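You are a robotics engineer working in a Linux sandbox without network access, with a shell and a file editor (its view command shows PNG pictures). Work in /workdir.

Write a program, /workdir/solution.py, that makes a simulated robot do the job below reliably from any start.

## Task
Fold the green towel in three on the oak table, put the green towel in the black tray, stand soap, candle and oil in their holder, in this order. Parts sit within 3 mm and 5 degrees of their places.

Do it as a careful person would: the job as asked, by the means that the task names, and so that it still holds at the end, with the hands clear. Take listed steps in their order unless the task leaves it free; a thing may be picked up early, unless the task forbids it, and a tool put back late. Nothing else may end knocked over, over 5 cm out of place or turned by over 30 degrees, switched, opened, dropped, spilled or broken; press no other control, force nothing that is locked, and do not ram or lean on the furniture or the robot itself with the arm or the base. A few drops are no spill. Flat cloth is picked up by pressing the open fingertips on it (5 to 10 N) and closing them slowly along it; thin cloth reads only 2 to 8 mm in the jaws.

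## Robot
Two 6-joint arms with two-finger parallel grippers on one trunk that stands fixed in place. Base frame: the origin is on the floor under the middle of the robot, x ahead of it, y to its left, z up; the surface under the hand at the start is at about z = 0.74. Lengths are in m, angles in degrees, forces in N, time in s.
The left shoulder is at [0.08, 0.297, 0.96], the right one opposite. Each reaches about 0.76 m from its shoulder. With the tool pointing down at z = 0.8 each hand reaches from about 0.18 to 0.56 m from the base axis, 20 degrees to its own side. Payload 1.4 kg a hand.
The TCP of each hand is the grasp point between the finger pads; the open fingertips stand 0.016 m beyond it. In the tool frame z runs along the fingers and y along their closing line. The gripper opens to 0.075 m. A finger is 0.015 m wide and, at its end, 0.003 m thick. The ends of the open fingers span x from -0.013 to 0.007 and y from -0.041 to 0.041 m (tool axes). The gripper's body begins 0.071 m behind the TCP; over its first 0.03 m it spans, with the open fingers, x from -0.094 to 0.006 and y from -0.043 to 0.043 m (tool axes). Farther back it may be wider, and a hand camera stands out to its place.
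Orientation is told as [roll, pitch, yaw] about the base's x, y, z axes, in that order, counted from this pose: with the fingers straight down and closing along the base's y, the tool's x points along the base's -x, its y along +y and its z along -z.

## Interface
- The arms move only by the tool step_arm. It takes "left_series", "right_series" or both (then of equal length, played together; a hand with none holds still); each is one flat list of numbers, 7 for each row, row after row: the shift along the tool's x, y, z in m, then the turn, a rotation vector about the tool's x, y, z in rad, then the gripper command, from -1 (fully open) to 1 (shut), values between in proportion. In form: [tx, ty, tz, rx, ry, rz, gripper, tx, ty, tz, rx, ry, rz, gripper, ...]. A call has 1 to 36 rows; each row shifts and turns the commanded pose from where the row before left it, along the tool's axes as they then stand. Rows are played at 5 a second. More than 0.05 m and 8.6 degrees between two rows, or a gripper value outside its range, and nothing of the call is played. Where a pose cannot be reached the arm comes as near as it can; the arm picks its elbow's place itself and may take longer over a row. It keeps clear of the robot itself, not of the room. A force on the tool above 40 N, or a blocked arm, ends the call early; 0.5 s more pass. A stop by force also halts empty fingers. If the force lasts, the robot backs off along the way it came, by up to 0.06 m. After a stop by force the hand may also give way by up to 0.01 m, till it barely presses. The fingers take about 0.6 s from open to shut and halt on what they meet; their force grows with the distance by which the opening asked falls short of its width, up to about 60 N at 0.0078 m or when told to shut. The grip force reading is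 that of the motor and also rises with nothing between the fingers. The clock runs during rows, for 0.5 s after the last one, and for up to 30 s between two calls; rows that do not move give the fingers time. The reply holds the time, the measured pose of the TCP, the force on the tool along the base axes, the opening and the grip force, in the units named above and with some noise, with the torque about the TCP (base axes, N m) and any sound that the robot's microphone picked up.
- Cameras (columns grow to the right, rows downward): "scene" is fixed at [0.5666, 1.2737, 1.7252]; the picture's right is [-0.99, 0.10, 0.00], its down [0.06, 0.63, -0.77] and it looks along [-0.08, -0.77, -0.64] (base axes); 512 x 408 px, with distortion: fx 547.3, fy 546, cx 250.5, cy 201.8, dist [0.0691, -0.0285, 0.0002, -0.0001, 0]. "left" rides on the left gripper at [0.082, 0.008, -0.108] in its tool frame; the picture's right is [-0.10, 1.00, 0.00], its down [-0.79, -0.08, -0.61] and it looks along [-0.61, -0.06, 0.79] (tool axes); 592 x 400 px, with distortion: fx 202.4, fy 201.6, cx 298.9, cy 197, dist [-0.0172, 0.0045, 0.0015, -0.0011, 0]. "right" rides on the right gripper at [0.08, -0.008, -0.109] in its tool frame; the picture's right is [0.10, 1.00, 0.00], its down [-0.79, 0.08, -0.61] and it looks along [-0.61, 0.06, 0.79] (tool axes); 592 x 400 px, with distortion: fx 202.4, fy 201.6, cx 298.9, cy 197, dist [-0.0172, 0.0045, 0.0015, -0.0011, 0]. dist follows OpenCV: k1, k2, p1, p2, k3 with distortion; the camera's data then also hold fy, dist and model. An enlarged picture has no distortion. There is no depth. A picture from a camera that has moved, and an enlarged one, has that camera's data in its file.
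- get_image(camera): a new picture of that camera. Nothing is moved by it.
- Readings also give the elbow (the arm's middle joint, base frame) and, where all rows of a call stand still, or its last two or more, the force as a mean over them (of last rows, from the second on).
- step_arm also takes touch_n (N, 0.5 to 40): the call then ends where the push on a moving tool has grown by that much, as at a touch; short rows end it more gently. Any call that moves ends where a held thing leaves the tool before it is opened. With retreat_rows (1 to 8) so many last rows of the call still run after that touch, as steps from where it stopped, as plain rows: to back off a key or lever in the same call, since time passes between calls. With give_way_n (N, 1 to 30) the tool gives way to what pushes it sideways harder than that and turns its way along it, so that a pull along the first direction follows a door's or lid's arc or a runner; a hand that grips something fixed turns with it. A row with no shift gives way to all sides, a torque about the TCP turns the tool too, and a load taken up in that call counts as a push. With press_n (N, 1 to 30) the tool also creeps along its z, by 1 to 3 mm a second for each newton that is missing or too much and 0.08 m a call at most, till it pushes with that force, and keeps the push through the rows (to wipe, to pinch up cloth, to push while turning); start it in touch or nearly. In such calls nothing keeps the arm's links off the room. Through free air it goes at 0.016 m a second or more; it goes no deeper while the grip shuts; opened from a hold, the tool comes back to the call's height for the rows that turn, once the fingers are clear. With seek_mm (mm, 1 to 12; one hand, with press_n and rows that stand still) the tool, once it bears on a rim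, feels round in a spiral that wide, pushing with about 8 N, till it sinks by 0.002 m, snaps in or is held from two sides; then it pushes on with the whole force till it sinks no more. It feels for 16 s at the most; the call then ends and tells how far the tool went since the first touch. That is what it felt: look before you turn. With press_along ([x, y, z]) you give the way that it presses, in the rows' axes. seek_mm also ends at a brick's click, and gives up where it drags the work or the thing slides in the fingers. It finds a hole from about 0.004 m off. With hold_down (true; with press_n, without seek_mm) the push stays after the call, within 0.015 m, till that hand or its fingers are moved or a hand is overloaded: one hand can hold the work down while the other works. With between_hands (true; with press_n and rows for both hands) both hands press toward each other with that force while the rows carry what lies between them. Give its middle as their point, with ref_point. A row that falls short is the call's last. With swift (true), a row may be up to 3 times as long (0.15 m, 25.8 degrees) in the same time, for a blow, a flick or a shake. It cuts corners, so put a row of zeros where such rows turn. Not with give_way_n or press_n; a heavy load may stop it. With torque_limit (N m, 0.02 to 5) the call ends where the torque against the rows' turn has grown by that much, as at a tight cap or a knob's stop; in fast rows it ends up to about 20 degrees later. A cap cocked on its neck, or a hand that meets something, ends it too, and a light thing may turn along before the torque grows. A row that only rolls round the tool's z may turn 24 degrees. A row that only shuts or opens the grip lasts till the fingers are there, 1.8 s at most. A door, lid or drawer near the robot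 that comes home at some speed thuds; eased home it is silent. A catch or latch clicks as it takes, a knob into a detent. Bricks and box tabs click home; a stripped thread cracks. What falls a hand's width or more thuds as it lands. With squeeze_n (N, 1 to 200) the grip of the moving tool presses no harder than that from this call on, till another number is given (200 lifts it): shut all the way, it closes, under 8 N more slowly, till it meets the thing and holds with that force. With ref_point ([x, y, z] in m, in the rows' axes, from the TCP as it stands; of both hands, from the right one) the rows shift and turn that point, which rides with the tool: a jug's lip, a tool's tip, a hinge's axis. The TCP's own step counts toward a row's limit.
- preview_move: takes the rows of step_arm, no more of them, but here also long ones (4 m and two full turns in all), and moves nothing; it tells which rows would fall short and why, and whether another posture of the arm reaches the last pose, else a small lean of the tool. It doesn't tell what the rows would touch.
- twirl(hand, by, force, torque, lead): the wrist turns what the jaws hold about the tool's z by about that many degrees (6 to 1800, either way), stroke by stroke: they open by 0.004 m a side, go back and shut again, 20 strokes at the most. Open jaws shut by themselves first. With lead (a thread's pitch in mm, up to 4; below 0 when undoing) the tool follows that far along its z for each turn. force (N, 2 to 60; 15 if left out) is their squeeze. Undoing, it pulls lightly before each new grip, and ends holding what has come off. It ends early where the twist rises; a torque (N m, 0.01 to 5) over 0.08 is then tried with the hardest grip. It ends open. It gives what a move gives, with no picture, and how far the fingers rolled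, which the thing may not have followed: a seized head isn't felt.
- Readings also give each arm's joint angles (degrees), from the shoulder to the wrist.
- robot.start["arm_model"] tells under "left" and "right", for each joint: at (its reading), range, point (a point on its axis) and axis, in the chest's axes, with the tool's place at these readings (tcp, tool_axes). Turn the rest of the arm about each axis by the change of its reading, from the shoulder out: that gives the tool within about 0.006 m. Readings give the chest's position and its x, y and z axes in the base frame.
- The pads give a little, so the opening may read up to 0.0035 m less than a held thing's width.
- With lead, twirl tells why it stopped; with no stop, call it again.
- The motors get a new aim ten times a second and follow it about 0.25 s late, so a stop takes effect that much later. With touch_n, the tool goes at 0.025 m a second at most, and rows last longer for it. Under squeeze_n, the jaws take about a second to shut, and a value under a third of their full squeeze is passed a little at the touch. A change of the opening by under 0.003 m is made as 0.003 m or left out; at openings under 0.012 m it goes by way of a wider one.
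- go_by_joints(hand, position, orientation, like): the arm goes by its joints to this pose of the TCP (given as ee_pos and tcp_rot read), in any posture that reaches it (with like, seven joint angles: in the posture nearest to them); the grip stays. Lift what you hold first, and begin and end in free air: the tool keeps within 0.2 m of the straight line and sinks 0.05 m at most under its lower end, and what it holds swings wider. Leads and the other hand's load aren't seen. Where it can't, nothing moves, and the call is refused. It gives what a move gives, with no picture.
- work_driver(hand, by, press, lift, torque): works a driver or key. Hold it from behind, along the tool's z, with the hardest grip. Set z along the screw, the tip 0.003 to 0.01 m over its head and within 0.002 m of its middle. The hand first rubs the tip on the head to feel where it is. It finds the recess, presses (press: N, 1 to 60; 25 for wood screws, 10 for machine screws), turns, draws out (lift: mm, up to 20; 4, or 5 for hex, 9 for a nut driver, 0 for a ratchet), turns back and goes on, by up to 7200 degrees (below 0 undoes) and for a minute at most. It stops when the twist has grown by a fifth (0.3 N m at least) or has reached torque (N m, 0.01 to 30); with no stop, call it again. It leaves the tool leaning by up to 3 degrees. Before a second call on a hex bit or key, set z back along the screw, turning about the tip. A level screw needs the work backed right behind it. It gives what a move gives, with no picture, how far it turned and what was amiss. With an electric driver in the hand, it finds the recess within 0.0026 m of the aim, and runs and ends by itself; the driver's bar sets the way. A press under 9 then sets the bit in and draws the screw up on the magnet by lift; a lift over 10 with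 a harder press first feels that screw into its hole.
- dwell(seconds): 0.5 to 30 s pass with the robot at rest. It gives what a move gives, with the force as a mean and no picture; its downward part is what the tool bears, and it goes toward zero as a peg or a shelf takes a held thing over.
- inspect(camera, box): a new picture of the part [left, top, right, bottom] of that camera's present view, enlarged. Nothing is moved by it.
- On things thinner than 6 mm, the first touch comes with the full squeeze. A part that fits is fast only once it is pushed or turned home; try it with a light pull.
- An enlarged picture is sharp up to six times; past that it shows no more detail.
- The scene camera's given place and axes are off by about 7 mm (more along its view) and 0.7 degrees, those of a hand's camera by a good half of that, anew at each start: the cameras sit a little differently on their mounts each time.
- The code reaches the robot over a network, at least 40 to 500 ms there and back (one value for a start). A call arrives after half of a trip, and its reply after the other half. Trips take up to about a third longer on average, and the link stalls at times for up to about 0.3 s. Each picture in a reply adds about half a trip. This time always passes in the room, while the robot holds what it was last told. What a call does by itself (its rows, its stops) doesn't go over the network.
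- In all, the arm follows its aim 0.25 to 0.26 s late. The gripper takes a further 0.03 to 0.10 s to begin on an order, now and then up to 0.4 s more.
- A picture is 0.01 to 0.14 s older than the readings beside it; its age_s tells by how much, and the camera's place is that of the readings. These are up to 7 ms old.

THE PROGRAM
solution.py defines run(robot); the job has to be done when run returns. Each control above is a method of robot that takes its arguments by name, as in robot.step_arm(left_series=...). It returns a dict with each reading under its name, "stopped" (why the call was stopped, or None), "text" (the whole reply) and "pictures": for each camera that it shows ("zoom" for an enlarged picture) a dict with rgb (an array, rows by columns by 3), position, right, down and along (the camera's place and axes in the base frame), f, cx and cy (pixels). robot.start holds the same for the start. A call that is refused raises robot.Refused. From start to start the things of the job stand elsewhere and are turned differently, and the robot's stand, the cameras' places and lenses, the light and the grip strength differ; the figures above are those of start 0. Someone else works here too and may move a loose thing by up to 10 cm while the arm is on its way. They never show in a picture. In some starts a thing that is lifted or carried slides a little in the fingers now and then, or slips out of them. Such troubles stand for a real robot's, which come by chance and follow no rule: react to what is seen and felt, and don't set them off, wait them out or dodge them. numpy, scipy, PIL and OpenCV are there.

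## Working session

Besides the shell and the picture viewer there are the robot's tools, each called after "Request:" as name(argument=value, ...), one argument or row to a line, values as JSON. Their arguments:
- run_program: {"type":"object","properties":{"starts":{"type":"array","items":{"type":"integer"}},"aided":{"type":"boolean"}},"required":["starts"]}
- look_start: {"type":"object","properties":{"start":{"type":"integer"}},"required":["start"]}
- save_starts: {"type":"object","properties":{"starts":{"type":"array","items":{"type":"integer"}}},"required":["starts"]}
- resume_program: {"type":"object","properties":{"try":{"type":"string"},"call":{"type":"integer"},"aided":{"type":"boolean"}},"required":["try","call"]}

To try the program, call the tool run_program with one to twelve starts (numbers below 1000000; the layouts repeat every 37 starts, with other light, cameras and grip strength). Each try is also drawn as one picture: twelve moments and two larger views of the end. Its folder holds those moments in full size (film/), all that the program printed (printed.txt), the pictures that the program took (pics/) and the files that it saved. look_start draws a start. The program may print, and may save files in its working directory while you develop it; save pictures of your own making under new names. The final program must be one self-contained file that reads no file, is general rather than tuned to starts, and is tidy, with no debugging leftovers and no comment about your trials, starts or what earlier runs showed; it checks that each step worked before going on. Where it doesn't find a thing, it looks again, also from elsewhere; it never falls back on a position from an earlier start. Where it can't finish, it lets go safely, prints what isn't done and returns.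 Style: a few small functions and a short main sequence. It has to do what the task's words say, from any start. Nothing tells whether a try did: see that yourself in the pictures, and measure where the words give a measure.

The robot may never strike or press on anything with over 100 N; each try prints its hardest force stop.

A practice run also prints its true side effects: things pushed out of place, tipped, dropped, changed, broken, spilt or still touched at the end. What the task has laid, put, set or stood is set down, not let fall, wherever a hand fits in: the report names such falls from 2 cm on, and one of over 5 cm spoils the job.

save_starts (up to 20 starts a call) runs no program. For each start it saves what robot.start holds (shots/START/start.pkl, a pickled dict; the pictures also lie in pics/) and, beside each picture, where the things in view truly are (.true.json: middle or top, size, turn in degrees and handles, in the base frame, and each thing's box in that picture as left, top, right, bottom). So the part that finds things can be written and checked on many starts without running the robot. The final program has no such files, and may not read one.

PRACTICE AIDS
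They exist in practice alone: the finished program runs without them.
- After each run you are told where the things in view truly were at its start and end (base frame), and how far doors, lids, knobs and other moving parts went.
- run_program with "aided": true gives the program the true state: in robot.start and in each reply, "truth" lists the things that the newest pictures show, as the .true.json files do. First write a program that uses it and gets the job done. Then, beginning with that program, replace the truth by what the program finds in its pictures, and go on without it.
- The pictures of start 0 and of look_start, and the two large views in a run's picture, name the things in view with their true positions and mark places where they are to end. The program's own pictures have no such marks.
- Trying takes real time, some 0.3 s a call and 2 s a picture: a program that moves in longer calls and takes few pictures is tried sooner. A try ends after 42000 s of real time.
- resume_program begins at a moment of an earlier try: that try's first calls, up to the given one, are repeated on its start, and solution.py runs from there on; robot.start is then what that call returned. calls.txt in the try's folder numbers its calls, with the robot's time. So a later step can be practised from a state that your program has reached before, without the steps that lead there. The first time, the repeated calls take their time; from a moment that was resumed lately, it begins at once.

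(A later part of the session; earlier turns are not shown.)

View /workdir/tmp/a.png

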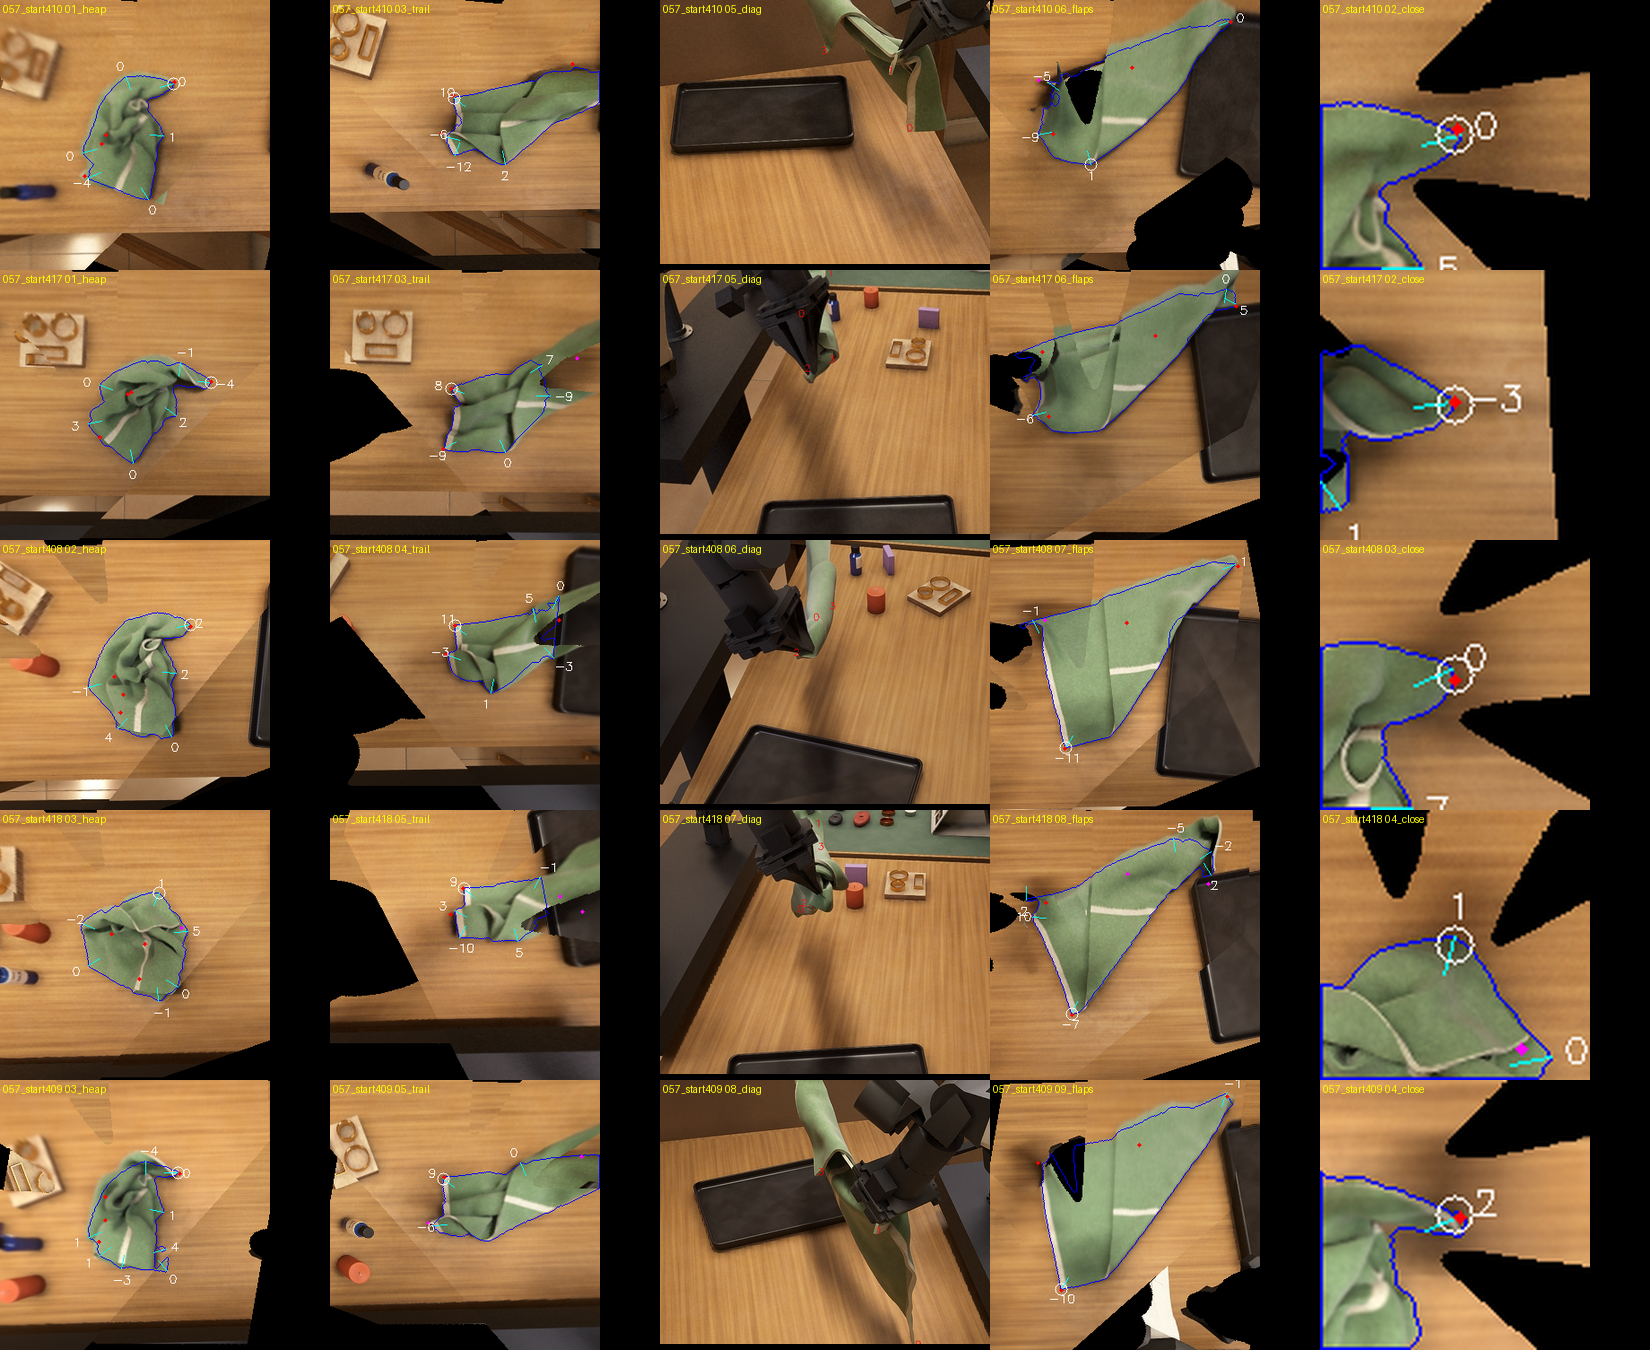

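```bash
cd /workdir; cat dev/p5_towel.py; wc -l dev/p*.py
```

```text
# ---------------------------------------------------------------- seeing cloth

WIDTH, PANEL = 0.296, 0.165
GRAIN = 0.002
Tip = namedtuple("Tip", "point inward bluntness bulk")


def disc(radius):
    line = np.arange(-int(radius), int(radius) + 1)
    return (np.hypot(*np.meshgrid(line, line)) <= radius).astype(np.uint8)


def edge_frame(left, right):
    """The upright pose midway between two points whose y points to the left one."""
    return upright((left + right) / 2, azimuth(left - right) - np.pi / 2)


class Plan:
    """The towel seen from above: the part of the table that some view shows covered by it, and none shows bare."""

    def __init__(self, cell, views, middle, half, height=0.004):
        self.views = views #D
        self.grid = plan_grid(pose(at(middle, TABLE + height)), half, GRAIN)
        green, cream, self.wood, black = np.zeros((4, *self.grid.shape[:2]), bool)
        for view in views:
            pixels = view.pixels(self.grid)
            shown = view.shows(pixels, 1)
            items = [view.cover(cell.things[name].points, 0.004 * view.scale(cell.things[name].middle)) for name in ITEMS]
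            clear = shown & (sample(hidden_by_robot(cell, view) | np.any(items, 0), pixels) < 0.5)
            for seen, colour, where in ((green, "towel", shown), (cream, "hem", clear), (self.wood, "bare", clear), (black, "black", clear)):
                seen |= where & (sample(view.mask(colour) & ((colour == "towel") | ~view.mask("towel")), pixels) > 0.5)
        bare = self.wood | black & (outside(cell.tray.T, TRAY_SIZE, self.grid) < 0.01)
        self.unseen = ~(green | cream | bare)
        green &= outside(cell.table.T, TABLE_SIZE, self.grid) < 0.005
        cream &= (outside(cell.holder.T, HOLDER_SIZE, self.grid) > 0.005) & (cv2.dilate(green.astype(np.uint8), disc(11)) > 0)
        cloth = cv2.morphologyEx(((green | cream) & ~bare).astype(np.uint8), cv2.MORPH_CLOSE, disc(2))
        loops = cv2.findContours(cv2.morphologyEx(cloth, cv2.MORPH_OPEN, disc(1)), cv2.RETR_EXTERNAL, cv2.CHAIN_APPROX_NONE)[0]
        self.loop = max(loops, key=cv2.contourArea)[:, 0] if loops else np.zeros((1, 2), np.int32)
        self.mask = cv2.fillPoly(0 * cloth, [self.loop], 1) > 0
        self.cream = cream & self.mask
        self.area = self.mask.sum() * GRAIN ** 2
        self.outline = self.grid[tuple(self.loop.T[::-1])]

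    def cell_of(self, point):
        return (np.asarray(point) - self.grid[0, 0])[..., :2] / GRAIN

    def along_outline(self, image, kernel):
        return cv2.filter2D(image.astype(np.float32), -1, kernel)[tuple(self.loop.T[::-1])]

    @cached_property
    def tips(self):
        """The points of the outline that stick out, the sharpest first."""
        small, large = (disc(radius / GRAIN) / disc(radius / GRAIN).sum() for radius in (0.03, 0.08))
        offsets = np.meshgrid(*[np.arange(len(small)) - len(small) // 2] * 2)
        share, dx, dy = (self.along_outline(self.mask | self.unseen, small * weight) for weight in (1, *offsets))
        bulk, tips = self.along_outline(self.mask, large), []
        for i in np.argsort(share):
            if share[i] < 0.42 and all(norm(self.outline[i] - tip.point) > 0.04 for tip in tips):
                tips.append(Tip(self.outline[i], unit([dx[i], dy[i], 0]), float(share[i]), float(bulk[i])))
        return tips

    def hem_beside(self, tip):
        """About one if the hem runs from a tip along its right side, as seen from outside, minus one along its left; else zero."""
        points = apply(inverse(upright(tip.point, azimuth(tip.inward))), self.grid[self.cream])
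        return -np.sign(points[np.linalg.norm(points, axis=1) < 0.045, 1]).sum() * GRAIN ** 2 / 0.0004

    def corner_near(self, point, inward, within):
        """The tip that best fits a place and a direction into the cloth; None if there is none."""
        tips = [tip for tip in self.tips if norm((tip.point - point)[:2]) < within and tip.inward @ unit(inward) > 0.4]
        return min(tips, key=lambda tip: norm((tip.point - point)[:2]) / within + 4 * tip.bluntness, default=None)

    def edge_near(self, place):
        """The pose (x into the cloth) and length of the longest straight piece of outline about where a pose is."""
        knots = cv2.approxPolyDP(self.loop, 1.5, True)[:, 0]
        knots = [int(np.argmin(np.abs(self.loop - knot).sum(1))) for knot in knots]
        choices = [(0.0, place, 0.0)]
        for i, j in permutations(knots, 2):
            piece = np.roll(self.outline, -i, 0)[:(j - i) % len(self.outline) + 1][::-1]
            length, half = norm(piece[0] - piece[-1]), len(piece) // 2
            if 0.05 < length < WIDTH + 0.03:
                frame = edge_frame(piece[:half].mean(0), piece[half:].mean(0))
                bend = np.ptp(piece @ frame[:3, 0])
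                if frame[:3, 0] @ place[:3, 0] > 0.85 and bend < 0.025:
                    choices.append((length - 2 * bend - max(norm((frame - place)[:2, 3]) - 0.06, 0), frame, length))
        return max(choices, key=lambda entry: entry[0])[1:]

    def stripe_near(self, place):
        """The pose of the towel's middle stripe, if it lies straight along the y of a pose and near it; else None."""
        points = apply(inverse(place), self.grid[self.cream])
        points = points[(np.abs(points[:, :2]) < [0.09, 0.12]).all(1)]
        line = [0, np.median(points[:, 0]) if len(points) else 0]
        for within in (0.035, 0.02, 0.012):
            u, v = points[np.abs(points[:, 0] - np.polyval(line, points[:, 1])) < within, :2].T
            if len(u) < 100 or np.ptp(v) < 0.16:
                return None
            line = np.polyfit(v, u, 1)
        return place @ upright([line[1], 0, 0.004], -np.arctan(line[0]))

    def chord(self, point, way):
        """The ends of the stretch of cloth along a line through a point, first the one that lies along way."""
        line = point + np.outer(np.arange(0.25, -0.25, -GRAIN), way)
        labels = ndimage.label(sample(self.mask, self.cell_of(line)) > 0.5)[0]
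        own = labels[len(line) // 2]
        return line[labels == own][[0, -1]] if own else np.array([point, point])

    @cached_property
    def box(self):
        """Pose and size of the smallest rectangle round the towel, its long side along x."""
        middle, size, angle = cv2.minAreaRect(self.outline[:, :2].astype(np.float32))
        return upright(at(middle, TABLE), rad(angle + 90 * (size[0] < size[1]))), np.array([max(size), min(size)])


def plan_round(cell, middle, hand_views, height=0.004):
    overview = cell.scene.zoom(cell.scene.look(), at(middle, TABLE) + ring(0.3, 0))
    return Plan(cell, [overview] + hand_views, middle, 0.3, height)


def find_towel(cell):
    """Search the table for the towel, and look at it from two sides."""
    park(*cell.arms)
    for view, _ in chain([(cell.scene.look(),) * 2], hand_views(cell, cell.table.middle)):
        plan = Plan(cell, [view], cell.table.T[:3, 3], 0.7)
        if plan.area > 0.005:
            middle = plan.box[0][:3, 3]
            park(*cell.arms)
            return plan_round(cell, middle, [look_down(cell.right if middle[1] < 0.2 else cell.left, middle)])
    raise Failed("the towel is not to be seen")


def stand_by(cell, arms, distance=0.06):
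    """Take hands to their sides of the lane, from where they look down on it."""
    yaw, goals = azimuth(cell.lane[:3, 0]), {}
    for arm in arms:
        point = apply(cell.lane, [distance, 0.17 * arm.side, 0.16])
        twist = np.clip(yaw - arm.side * np.pi / 2 - arm.bearing(point), -1.8, 1.8)
        goals[arm] = arm.leaning(point, arm.bearing(point) + twist)
    travel(goals, rest=1)


def look_over(cell, distance):
    """Look at the lane from both sides, so far along it."""
    stand_by(cell, cell.arms, min(max(distance, 0.02), 0.16))
    return plan_round(cell, apply(cell.lane, [distance, 0, 0]), [arm.look() for arm in cell.arms])


# ---------------------------------------------------------------- handling cloth

def yaw_of(T):
    """How far a tool is turned about its own axis, counted as if it pointed straight down."""
    axis = np.cross(T[:3, 2], -UP)
    return azimuth(-turn(unit(axis) * np.arccos(np.clip(-T[2, 2], -1, 1))) @ T[:3, 0])


def tipped_apart(poses):
    """The poses of both hands, tipped away from each other about their fingertips till the arms are clear."""
    def tipped(arm, T, rotation):
        U = pose(apply(T, TIP * UP), turn(arm.side * rotation) @ T[:3, :3]) @ pose(-TIP * UP)
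        return U if arm.reaches(U, 3) else T

    best = poses
    for angle, axis in product(rad(range(0, 45, 3)), rad((180, 135, 90))):
        best = max(best, {arm: tipped(arm, T, angle * heading(axis)) for arm, T in poses.items()}, key=gap_between)
        if gap_between(best) > 2 * ELBOW_ROOM:
            break
    return best


def stations_along(arm, route, yaw):
    """Poses that lead the fingertips through some points while the hand turns to a yaw and leans as it must."""
    route = [arm.tip] + list(route)
    points = np.vstack([np.linspace(a, b, 7)[1:] for a, b in zip(route, route[1:])])
    start = wrap(yaw_of(arm.T) - arm.bearing(arm.tip))
    end = start if yaw is None else wrap(yaw - arm.bearing(points[-1]))
    twists = np.clip(np.interp(np.arange(len(points)), [-1, min(11, len(points) - 1)], [start, end]), -1.85, 1.85)
    poses = [arm.leaning(point, arm.bearing(point) + twist) for point, twist in zip(points, twists)]
    if any(T is None for T in poses):
        raise Failed(f"the {arm.name} hand cannot reach along its way")
    return poses


def carry(routes, yaws=None, step=0.035, rest=0):
    """Lead the fingertips of one hand, or of both in step, through lists of points."""
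    paths = {arm: stations_along(arm, route, (yaws or {}).get(arm)) for arm, route in routes.items()}
    if len(paths) == 2:
        pairs = [tipped_apart(dict(zip(paths, poses))) for poses in zip(*paths.values())]
        paths = {arm: [pair[arm] for pair in pairs] for arm in paths}
    move(paths, step=step, rest=rest)


def pinch_pose(cell, arm, point, yaw, leeway, like=None):
    """A pose with both fingertips level on a point, turned about as asked or like another pose; None if there is none."""
    obstacles, choices = cell.obstacles(), []
    for twist, flip, tilt in product(range(-leeway, leeway + 1, 15), (0, np.pi), range(-32, 41, 4)):
        T = pose(point, tool(yaw + flip + rad(twist), rad(tilt))) @ pose([0.003 - np.clip(tilt, -8, 8) / 1200, 0, -TIP])
        effort = 2 * abs(joints_for(arm.shoulder, T)[0][5]) if like is None else 40 * norm(turn_between(T, like))
        choices.append((abs(tilt) + abs(twist) / 2 + effort, T))
    return next((T for _, T in sorted(choices, key=lambda entry: entry[0]) if arm.allows(T, 6)
                 and arm.allows(shifted(T, 0.04 * UP), 3) and clearance(T, 0.056, obstacles) > 0.008), None)


def holds_cloth(arm):
    return arm.opening == 0 and arm.width > 0.0006


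def pinch(poses, opening, force=7):
    """Press the open fingertips on the cloth and close them slowly along it; returns whether cloth comes up."""
    for arm in poses:
        arm.opening = opening
    move({arm: [shifted(T, 0.025 * UP), shifted(T, 0.007 * UP)] for arm, T in poses.items()}, step=0.015, rest=1)
    if press(poses, force, [opening] * 5 + list(np.linspace(opening, 0, 10)[1:]) + [0, 0]):
        press(poses, force, [*np.arange(min(arm.width for arm in poses), 0, -0.005), 0, 0])
    play({arm: [(shifted(arm.read, rise * UP), 0) for rise in (0, 0.008, 0.016, 0.02, 0.02)] for arm in poses})
    return all(arm.width > 0.0017 for arm in poses)


def let_go(*arms, opening=0.055):
    set_jaws(arms, opening, 7)
    move({arm: [T, arm.eased(arm.raised(T, CLEAR))] for arm in arms for T in [shifted(arm.T, 0.02 * UP)]})


def tip_pose(cell, arm, tip, twist, leeway, inset=0.036, like=None):
    point = tip.point + inset * (1 + 0.27 * abs(twist)) * heading(azimuth(tip.inward) - twist / 5)
    return pinch_pose(cell, arm, point, azimuth(tip.inward) + twist, leeway, like)


def pinch_tip(cell, arm, tip, twist, leeway):
    """Look closely at a tip of the towel, and pinch up a ridge turned by about twist from its middle line; returns by how much."""
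    def aim(inset, like):
        for more in (0, 15, 30, 45):
            T = tip_pose(cell, arm, tip, twist, leeway + more, inset, like)
            if T is not None:
                return T
        raise Failed("a corner of the towel is out of reach")

    T = aim(0.036, None)
    for attempt, (inset, opening) in enumerate(((0.034, 0.046), (0.039, 0.051), (0.045, 0.056))):
        arm.opening, above = opening, arm.raised(T, TABLE + 0.095)
        move({arm: [above] if attempt else way_to(arm, above)}, rest=1)
        plan = Plan(cell, [arm.look()], tip.point, 0.1)
        show_plan(cell, plan, 'close', [tip.point]) #D
        tip = plan.corner_near(tip.point, tip.inward, 0.04) or tip
        T = aim(inset, T)
        caught = pinch({arm: T}, opening)
        log('P', arm.name[0], attempt, round(1000 * arm.width, 1), 't', round(np.degrees(np.arccos(-T[2, 2]))), 'w', round(np.degrees(wrap(yaw_of(T) - azimuth(tip.inward), np.pi))), grips(cell)) #D
        if caught:
            return yaw_of(T) - azimuth(tip.inward)
        set_jaws([arm], opening)
    raise Failed("the towel cannot be pinched")


def stretch(cell, most):
    """Draw the hands apart till the cloth holds them back, then ease the pull; returns the span between them."""
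    def part(by):
        move({arm: [shifted(arm.T, arm.side * by / 2 * way)] for arm in cell.arms}, rest=1)
        return norm(cell.left.tip - cell.right.tip)

    way, span, lag = unit(cell.left.tip - cell.right.tip), norm(cell.left.tip - cell.right.tip), 0
    while lag < 0.028 and span < most:
        before, span = span, part(0.02)
        lag += before + 0.02 - span
    part(-max(lag, 0.001))
    log('S', round(1000 * span), grips(cell)) #D
    if not all(holds_cloth(arm) for arm in cell.arms):
        raise Failed("the towel slipped out of the fingers")
    return span


# ---------------------------------------------------------------- opening the towel

DRAW_OUT = [[0.3, 0, 0.2], [0.43, 0, 0.22]]
LAY_ANEW = [[0.2, 0, 0.45], [0.04, -0.04, 0.58], [0, -0.05, 0.57], [0.06, 0.06, 0.4], [0.28, 0.02, 0.2], [0.38, 0, 0.2]]
FLAPS = [[-0.21, 0, 0.34], [-0.26, 0, 0.27], [-0.16, 0, 0.19], [-0.06, 0, 0.09], [0, 0, 0.035]]


def best_tip(cell, arm, tips, flaw, leeway):
    """The tip with the least flaw among those that a hand can pinch."""
    for tip in sorted(tips, key=flaw):
        if tip_pose(cell, arm, tip, 0, leeway) is not None:
            return tip
    raise Failed("no corner of the towel is within reach")


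def slide(cell, start, goal):
    """Press two fingertips on the towel and push it across the table."""
    arm = nearest_arm(cell, start)
    near = min(0.64 - norm((start - arm.shoulder)[:2]), 0) * heading(arm.bearing(start))
    path = [arm.leaning(at(point + near, TABLE + 0.04), arm.bearing(start)) for point in np.linspace(start, goal, 6)]
    if any(T is None for T in path):
        raise Failed("the towel is out of reach")
    park(arm.other)
    arm.opening = 0.05
    travel({arm: path[0]}, rest=1)
    press([arm], 5, [0.05] * 8)
    sunk = (arm.tip[2] - TABLE - 0.04) * UP
    log('SLIDE', arm.name, start[:2], goal[:2], round(arm.tip[2] - TABLE, 3)) #D
    play(rows_along({arm: [shifted(T, sunk) for T in path]}, 0.012, 1), press_n=5)
    move({arm: [arm.raised(arm.T, CLEAR)]})


def heap_place(cell):
    place = apply(cell.lane, [0.06, np.clip(0.06 - cell.lane[1, 3], -0.04, 0.09), 0])
    return place - np.clip(norm((place - cell.left.shoulder)[:2]) - 0.46, 0, 0.09) * heading(cell.left.bearing(place))


def put_down(cell):
    """Lay what still hangs from the hands down in the lane, and open both."""
    holders = [arm for arm in cell.arms if holds_cloth(arm)]
    try:
        if len(holders) == 2:
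            let_go(cell.left)
        if holders and holders[-1].tip[2] > TABLE + 0.07:
            arm, place = holders[-1], heap_place(cell)
            set_jaws([arm.other], WIDEST)
            park(arm.other)
            carry({arm: [at(arm.tip, TABLE + 0.35), *(place + [[0.04, -0.1, 0.5], [0, 0, 0.3], [-0.02, 0.05, 0.04]])]})
    finally:
        set_jaws(cell.arms, WIDEST)


def take_from_tray(cell, point):
    arm = cell.right
    T = pinch_pose(cell, arm, point + 0.02 * UP, arm.bearing(point), 90)
    if T is None:
        raise Failed("the towel is out of reach")
    travel({arm: arm.raised(T, CLEAR)})
    pinch({arm: T}, 0.055)
    move({arm: [arm.raised(arm.T, CLEAR)]})
    put_down(cell)


def fetch_heap(cell):
    """Bring the towel to where both hands reach it well; returns its plan."""
    goal, plan = heap_place(cell), find_towel(cell)
    for _ in range(3):
        points = plan.grid[plan.mask]
        middle = at(points[np.argmin(np.linalg.norm(points - points.mean(0), axis=1))], TABLE)
        if outside(cell.tray.T, TRAY_SIZE, middle) < 0.03:
            take_from_tray(cell, middle)
        elif norm(middle - goal) > max(0.045, 1.3 * plan.area):
            slide(cell, middle, goal)
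        else:
            break
        plan = find_towel(cell)
    return plan


def trailing_corner(cell, away):
    """The corner at the trailing end of the towel that has the hem on its near side; None if the left hand can pinch none."""
    plan = plan_round(cell, apply(away, [0.12, 0, 0]), [look_down(cell.left, apply(away, [0.1, 0.04, 0]), 0.25)])
    tips = [tip for tip in plan.tips if plan.hem_beside(tip) > 0.35 and norm((tip.point - cell.right.tip)[:2]) > 0.2
            and tip_pose(cell, cell.left, tip, -rad(45), 30) is not None]
    tip = min(tips, key=lambda tip: tip.point @ away[:3, :2] @ [1, -1.4] + 0.2 * tip.bluntness, default=None)
    show_plan(cell, plan, 'trail', [tip.point] if tip else []); log('END', *([tip.point[:2].round(2), round(np.degrees(azimuth(tip.inward))), round(tip.bluntness, 2), round(plan.hem_beside(tip), 2), corner_error(cell, tip.point)] if tip else ['none'])) #D
    return tip


def draw_out(cell):
    """Draw the heap out by a tip at its far right, till a corner trails behind; returns that, and the hand's twist to the cloth."""
    arm, plan = cell.right, fetch_heap(cell)
    tip = best_tip(cell, arm, plan.tips, lambda tip: tip.bulk + 0.2 * tip.bluntness + tip.point @ [-1.2, 1.2, 0], 90)
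    end = at(plan.outline[np.argmax(np.linalg.norm(plan.outline - tip.point, axis=1))], TABLE)
    show_plan(cell, plan, 'heap', [tip.point]) #D
    twist = pinch_tip(cell, arm, tip, 0, 90)
    away = upright(end, np.clip(azimuth(tip.point - end), -rad(100), -rad(65)))
    carry({arm: [arm.tip + 0.06 * UP, *apply(away, DRAW_OUT)]}, {arm: azimuth(-away[:3, 0]) + twist}, step=0.025)
    tip, away = trailing_corner(cell, away), upright(heap_place(cell) + [0.04, 0, 0], -rad(85))
    for side in (1, -1):
        if tip is None:
            park(cell.left)
            carry({arm: apply(away, np.multiply(LAY_ANEW, [1, side, 1]))}, {arm: azimuth(-away[:3, 0]) + twist}, step=0.025)
            tip = trailing_corner(cell, away)
    if tip is None:
        raise Failed("no corner of the towel trails behind")
    return tip, twist


def lay_flap(cell, twists):
    """Stretch the towel between the hands and lay it down trailing toward the robot; returns where its left corner is due."""
    def both(points):
        return {cell.left: points, cell.right: points - span * end[:3, 1] + 0.03 * UP}

    end = upright(apply(cell.lane, [0.25, np.clip(0.07 - cell.lane[1, 3], -0.07, 0.05), 0]), azimuth(cell.lane[:3, 0]) / 2 + rad(14))
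    end = shifted(end, min(0.64 - norm((end[:3, 3] - cell.left.shoulder)[:2]), 0) * heading(cell.left.bearing(end[:3, 3])))
    end = shifted(end, -max(apply(inverse(cell.right.wall) @ end, [0, -0.42, 0])[0] + 0.1, 0) * cell.right.wall[:3, 0])
    way, span = apply(end, FLAPS), norm(cell.left.tip - cell.right.tip) - 0.01
    yaws = {arm: azimuth(-arm.side * end[:3, 1]) + twist for arm, twist in zip(cell.arms, twists)}
    carry({arm: [arm.tip + 0.1 * UP, *route] for arm, route in both(way[:1]).items()}, yaws, rest=2)
    span = stretch(cell, 0.52) - 0.02
    corners(cell, 'diag', way[0] + [0.05, -0.2, -0.1], 0.36) #D
    carry(both(way), yaws, step=0.025)
    return end @ pose([-0.24, -0.03, 0])


def flap_tip(cell, arm, place):
    """The corner that lies about where it is due, as a free hand sees it."""
    views = []
    for shift in ([0, 0, 0], [-0.02, 0.08, 0]):
        views.append(look_down(arm, apply(place, shift), 0.22))
        plan = plan_round(cell, apply(place, [0.1, -0.1, 0]), views)
        tip = plan.corner_near(place[:3, 3], place[:3, 0] - 0.6 * place[:3, 1], 0.14)
        show_plan(cell, plan, 'flaps', [tip.point] if tip else []) #D
        if tip is not None:
            return tip
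        views.append(arm.other.look())
    raise Failed("no second corner of the towel lies open")


def take_short_edge(cell):
    """Open the crumpled towel till the hands hold both ends of a short edge, pinched from the same face."""
    left, right = cell.arms
    tip, twist = draw_out(cell)
    place = lay_flap(cell, (pinch_tip(cell, left, tip, -rad(45), 15) - rad(45), twist))
    d = np.sort(np.linalg.norm(corners(cell) - left.tip, axis=1)); log('FLAP', d[1].round(3)) #D
    let_go(right)
    tip = flap_tip(cell, right, place)
    if tip_pose(cell, right, tip, rad(45), 15, 0.05) is None:
        carry({left: [left.tip + [-0.01, 0.03, 0]]}, {left: yaw_of(left.T) - rad(45)})
        log('TURNED') #D
    pinch_tip(cell, right, tip, rad(45), 30)
   275 dev/p0_core.py
   288 dev/p1_arm.py
   256 dev/p2_things.py
   130 dev/p3_calib.py
   171 dev/p4_cell.py
   421 dev/p5_towel.py
    38 dev/p6_lane.py
   274 dev/p7_fold.py
   349 dev/p8_items.py
    87 dev/p9_main.py
    11 dev/pics.py
  2300 total
```

```bash
cd /workdir; diff dev_056/p5_towel.py dev/p5_towel.py; cat dev/p9_main.py; cat dev/x23.py; cat dev/x20.py; cat dev/final.sh dev/build.sh
```

```text
63a64,68
>     def hem_beside(self, tip):
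>         """About one if the hem runs from a tip along its right side, as seen from outside, minus one along its left; else zero."""
>         points = apply(inverse(upright(tip.point, azimuth(tip.inward))), self.grid[self.cream])
>         return -np.sign(points[np.linalg.norm(points, axis=1) < 0.045, 1]).sum() * GRAIN ** 2 / 0.0004
> 
267a273
> LAY_ANEW = [[0.2, 0, 0.45], [0.04, -0.04, 0.58], [0, -0.05, 0.57], [0.06, 0.06, 0.4], [0.28, 0.02, 0.2], [0.38, 0, 0.2]]
311c317
<             carry({arm: [at(arm.tip, TABLE + 0.35), *(place + [[0, 0, 0.45], [0, 0, 0.2], [0.05, 0.12 * arm.side, 0.04]])]})
---
>             carry({arm: [at(arm.tip, TABLE + 0.35), *(place + [[0.04, -0.1, 0.5], [0, 0, 0.3], [-0.02, 0.05, 0.04]])]})
342a349,358
> def trailing_corner(cell, away):
>     """The corner at the trailing end of the towel that has the hem on its near side; None if the left hand can pinch none."""
>     plan = plan_round(cell, apply(away, [0.12, 0, 0]), [look_down(cell.left, apply(away, [0.1, 0.04, 0]), 0.25)])
>     tips = [tip for tip in plan.tips if plan.hem_beside(tip) > 0.35 and norm((tip.point - cell.right.tip)[:2]) > 0.2
>             and tip_pose(cell, cell.left, tip, -rad(45), 30) is not None]
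>     tip = min(tips, key=lambda tip: tip.point @ away[:3, :2] @ [1, -1.4] + 0.2 * tip.bluntness, default=None)
>     show_plan(cell, plan, 'trail', [tip.point] if tip else []); log('END', *([tip.point[:2].round(2), round(np.degrees(azimuth(tip.inward))), round(tip.bluntness, 2), round(plan.hem_beside(tip), 2), corner_error(cell, tip.point)] if tip else ['none'])) #D
>     return tip
> 
> 
344c360
<     """Draw the heap out by a tip at its far right; returns the far corner that trails behind, and the hand's twist to the cloth."""
---
>     """Draw the heap out by a tip at its far right, till a corner trails behind; returns that, and the hand's twist to the cloth."""
352,354c368,375
<     plan = plan_round(cell, apply(away, [0.12, 0, 0]), [look_down(cell.left, apply(away, [0.1, 0.04, 0]), 0.25)])
<     tip = min(plan.tips, key=lambda tip: tip.point @ away[:3, :2] @ [1, -1.4] + 0.2 * tip.bluntness)
<     show_plan(cell, plan, 'trail', [tip.point]); log('END', tip.point[:2].round(2), round(np.degrees(azimuth(tip.inward))), round(tip.bluntness, 2), corner_error(cell, tip.point)) #D
---
>     tip, away = trailing_corner(cell, away), upright(heap_place(cell) + [0.04, 0, 0], -rad(85))
>     for side in (1, -1):
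>         if tip is None:
>             park(cell.left)
>             carry({arm: apply(away, np.multiply(LAY_ANEW, [1, side, 1]))}, {arm: azimuth(-away[:3, 0]) + twist}, step=0.025)
>             tip = trailing_corner(cell, away)
>     if tip is None:
>         raise Failed("no corner of the towel trails behind")
396c417,421
<     pinch_tip(cell, right, flap_tip(cell, right, place), rad(45), 30)
---
>     tip = flap_tip(cell, right, place)
>     if tip_pose(cell, right, tip, rad(45), 15, 0.05) is None:
>         carry({left: [left.tip + [-0.01, 0.03, 0]]}, {left: yaw_of(left.T) - rad(45)})
>         log('TURNED') #D
>     pinch_tip(cell, right, tip, rad(45), 30)


# ---------------------------------------------------------------- the job

def clear_lane(cell, again):
    """Choose where to fold, and set the items that stand there aside."""
    if again:
        find_items(cell, True)
    plan = find_towel(cell)
    cell.lane, cell.heap = choose_lane(cell), plan.grid[::6, ::6][plan.mask[::6, ::6]] + 0.04 * UP
    log('LANE', cell.lane[:2, 3], round(np.degrees(azimuth(cell.lane[:3, 0])))) #D
    for item in sorted(cell.items, key=lambda item: -item.middle[1]):
        if intrusion(cell, cell.lane, item.middle) > 0:
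            set_aside(cell, item, True)
    cell.heap = cell.heap[:0]
    save_state(cell, 'clear') #D


def do_towel(cell, again):
    """Fold the towel, unless it still lies folded from the last try, and put it in the tray."""
    try:
        plan = find_towel(cell) if cell.folded else None
        cell.folded = cell.folded and is_folded(plan) and outside(cell.tray.T, TRAY_SIZE, plan.outline).min() > 0
        T = plan.box[0] if cell.folded else fold_towel(cell)
        cell.folded = True
        cell.extra['pack'] = T; save_state(cell, 'pack') #D
        draw_tray_out(cell)
        lay_in_tray(cell, lift_folded(cell, T))
        if not lies_in_tray(cell):
            raise Failed("the towel does not lie folded in the tray")
    except Failed:
        log('TROUBLE', sys.exc_info()[1]); corners(cell, 'fail', [0.45, 0, 0.8], 0.5) #D
        put_down(cell)
        raise


def do_item(cell, again):
    """Stand the next of the items in the holder."""
    find_items(cell, again)
    if not cell.seated:
        draw_holder_near(cell)
    stand_in_holder(cell, cell.items[len(cell.seated)])


def put_back(cell, again):
    """Push the tray and the holder back to where they stood, if they have been slid far from there."""
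    def is_away(thing):
        park(*cell.arms)
        if thing is cell.tray:
            tray_has_moved(cell)
        else:
            survey(cell, [thing])
        log('AWAY', thing.name, (thing.T - cell.homes[thing])[:2, 3], np.degrees(turn_between(thing.T, cell.homes[thing]))[2], true_error(cell, thing)) #D
        return norm((thing.T - cell.homes[thing])[:2, 3]) > 0.044 or norm(turn_between(thing.T, cell.homes[thing])) > rad(27)

    for thing in filter(is_away, cell.homes):
        shove(cell, thing, cell.homes[thing])
        if is_away(thing):
            raise Failed(f"the {thing.name} is not back in its place")


def persist(cell, step, tries):
    """Try a step till it works, opening the hands after each failure; returns whether it has worked."""
    for attempt in range(tries):
        try:
            step(cell, attempt > 0)
            return True
        except Failed as trouble:
            print("Trouble:", trouble)
            log('FAILED', trouble, [x.name for x in traceback.extract_tb(trouble.__traceback__)][1:]) #D
            set_jaws(cell.arms, WIDEST, squeeze_n=200)
            save_state(cell, 'fail') #D
    return False


def run(robot):
    cell = Cell(robot)
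    steps = [(get_bearings, 3, "find the things"), (clear_lane, 5, "make room for the towel"),
             (do_towel, 8, "fold the towel in three and put it in the tray"),
             *((do_item, 6, f"stand the {name} in the holder") for name in ITEMS)]
    while steps and persist(cell, *steps[0][:2]):
        steps.pop(0)
    if not persist(cell, put_back, 3):
        print("Not done: put back what was slid aside")
    persist(cell, lambda cell, again: park(*cell.arms), 2)
    for _, _, words in steps:
        print("Not done:", words)
def crumple(cell, rng):
    plan = find_towel(cell); pts = plan.grid[ndimage.binary_erosion(plan.mask, iterations=12)]
    for _ in range(50):
        p = pts[rng.integers(len(pts))]; arm = nearest_arm(cell, p); park(arm.other)
        T = pinch_pose(cell, arm, p + 0.01 * UP, rng.uniform(0, 3.14), 30)
        if T is not None: break
    travel({arm: arm.raised(T, CLEAR)}); pinch({arm: T}, 0.05)
    place = heap_place(cell); d = rng.uniform(-0.06, 0.06, 2)
    carry({arm: [at(arm.tip, TABLE + 0.25), *(place + [[*(-d), 0.35], [*d, 0.05]])]}, {arm: arm.bearing(place) + rng.uniform(-1.5, 1.5)})
    let_go(arm); log('CRUMPLE')
def experiment(robot):
    cell = quick_cell(robot); rng = np.random.default_rng(int(1e6 * cell.scene.first[0, 3]) + SEED)
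    persist(cell, clear_lane, 4)
    def step(cell, again):
        try: fold_towel(cell)
        except Failed:
            log('TROUBLE', sys.exc_info()[1]); corners(cell, 'fail', [0.45, 0, 0.8], 0.5); put_down(cell); raise
    for i in range(7):
        log('TRY', i)
        if persist(cell, step, 1):
            log('GOOD')
            if i < 6: persist(cell, lambda cell, again: crumple(cell, rng), 2)
    park(*cell.arms)
SEED = 0
def experiment(robot):
    cell = quick_cell(robot)
    if persist(cell, clear_lane, 4) and persist(cell, do_towel, 6):
        save_state(cell, 'towel')
        while len(cell.seated) < 3 and persist(cell, do_item, 5): pass
    save_state(cell, 'filled'); persist(cell, put_back, 3)
    park(*cell.arms); cell.scene.look()
    log('RESULT', [true_in_holder(cell, cell.things[n]) for n in ITEMS], pack_truth(cell), in_tray(cell))
#!/bin/bash
cd /workdir; cat dev/p[0-9]_*.py | grep -v ' #D$' > solution.py; python -m py_compile solution.py
python /workdir/dev/undef.py; python -m pyflakes solution.py 2>/dev/null; wc solution.py
#!/bin/bash
cd /workdir; cat dev/p[0-9]_*.py dev/dbg.py dev/$1.py > solution.py; python -m py_compile solution.py
python /workdir/dev/undef.py
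```

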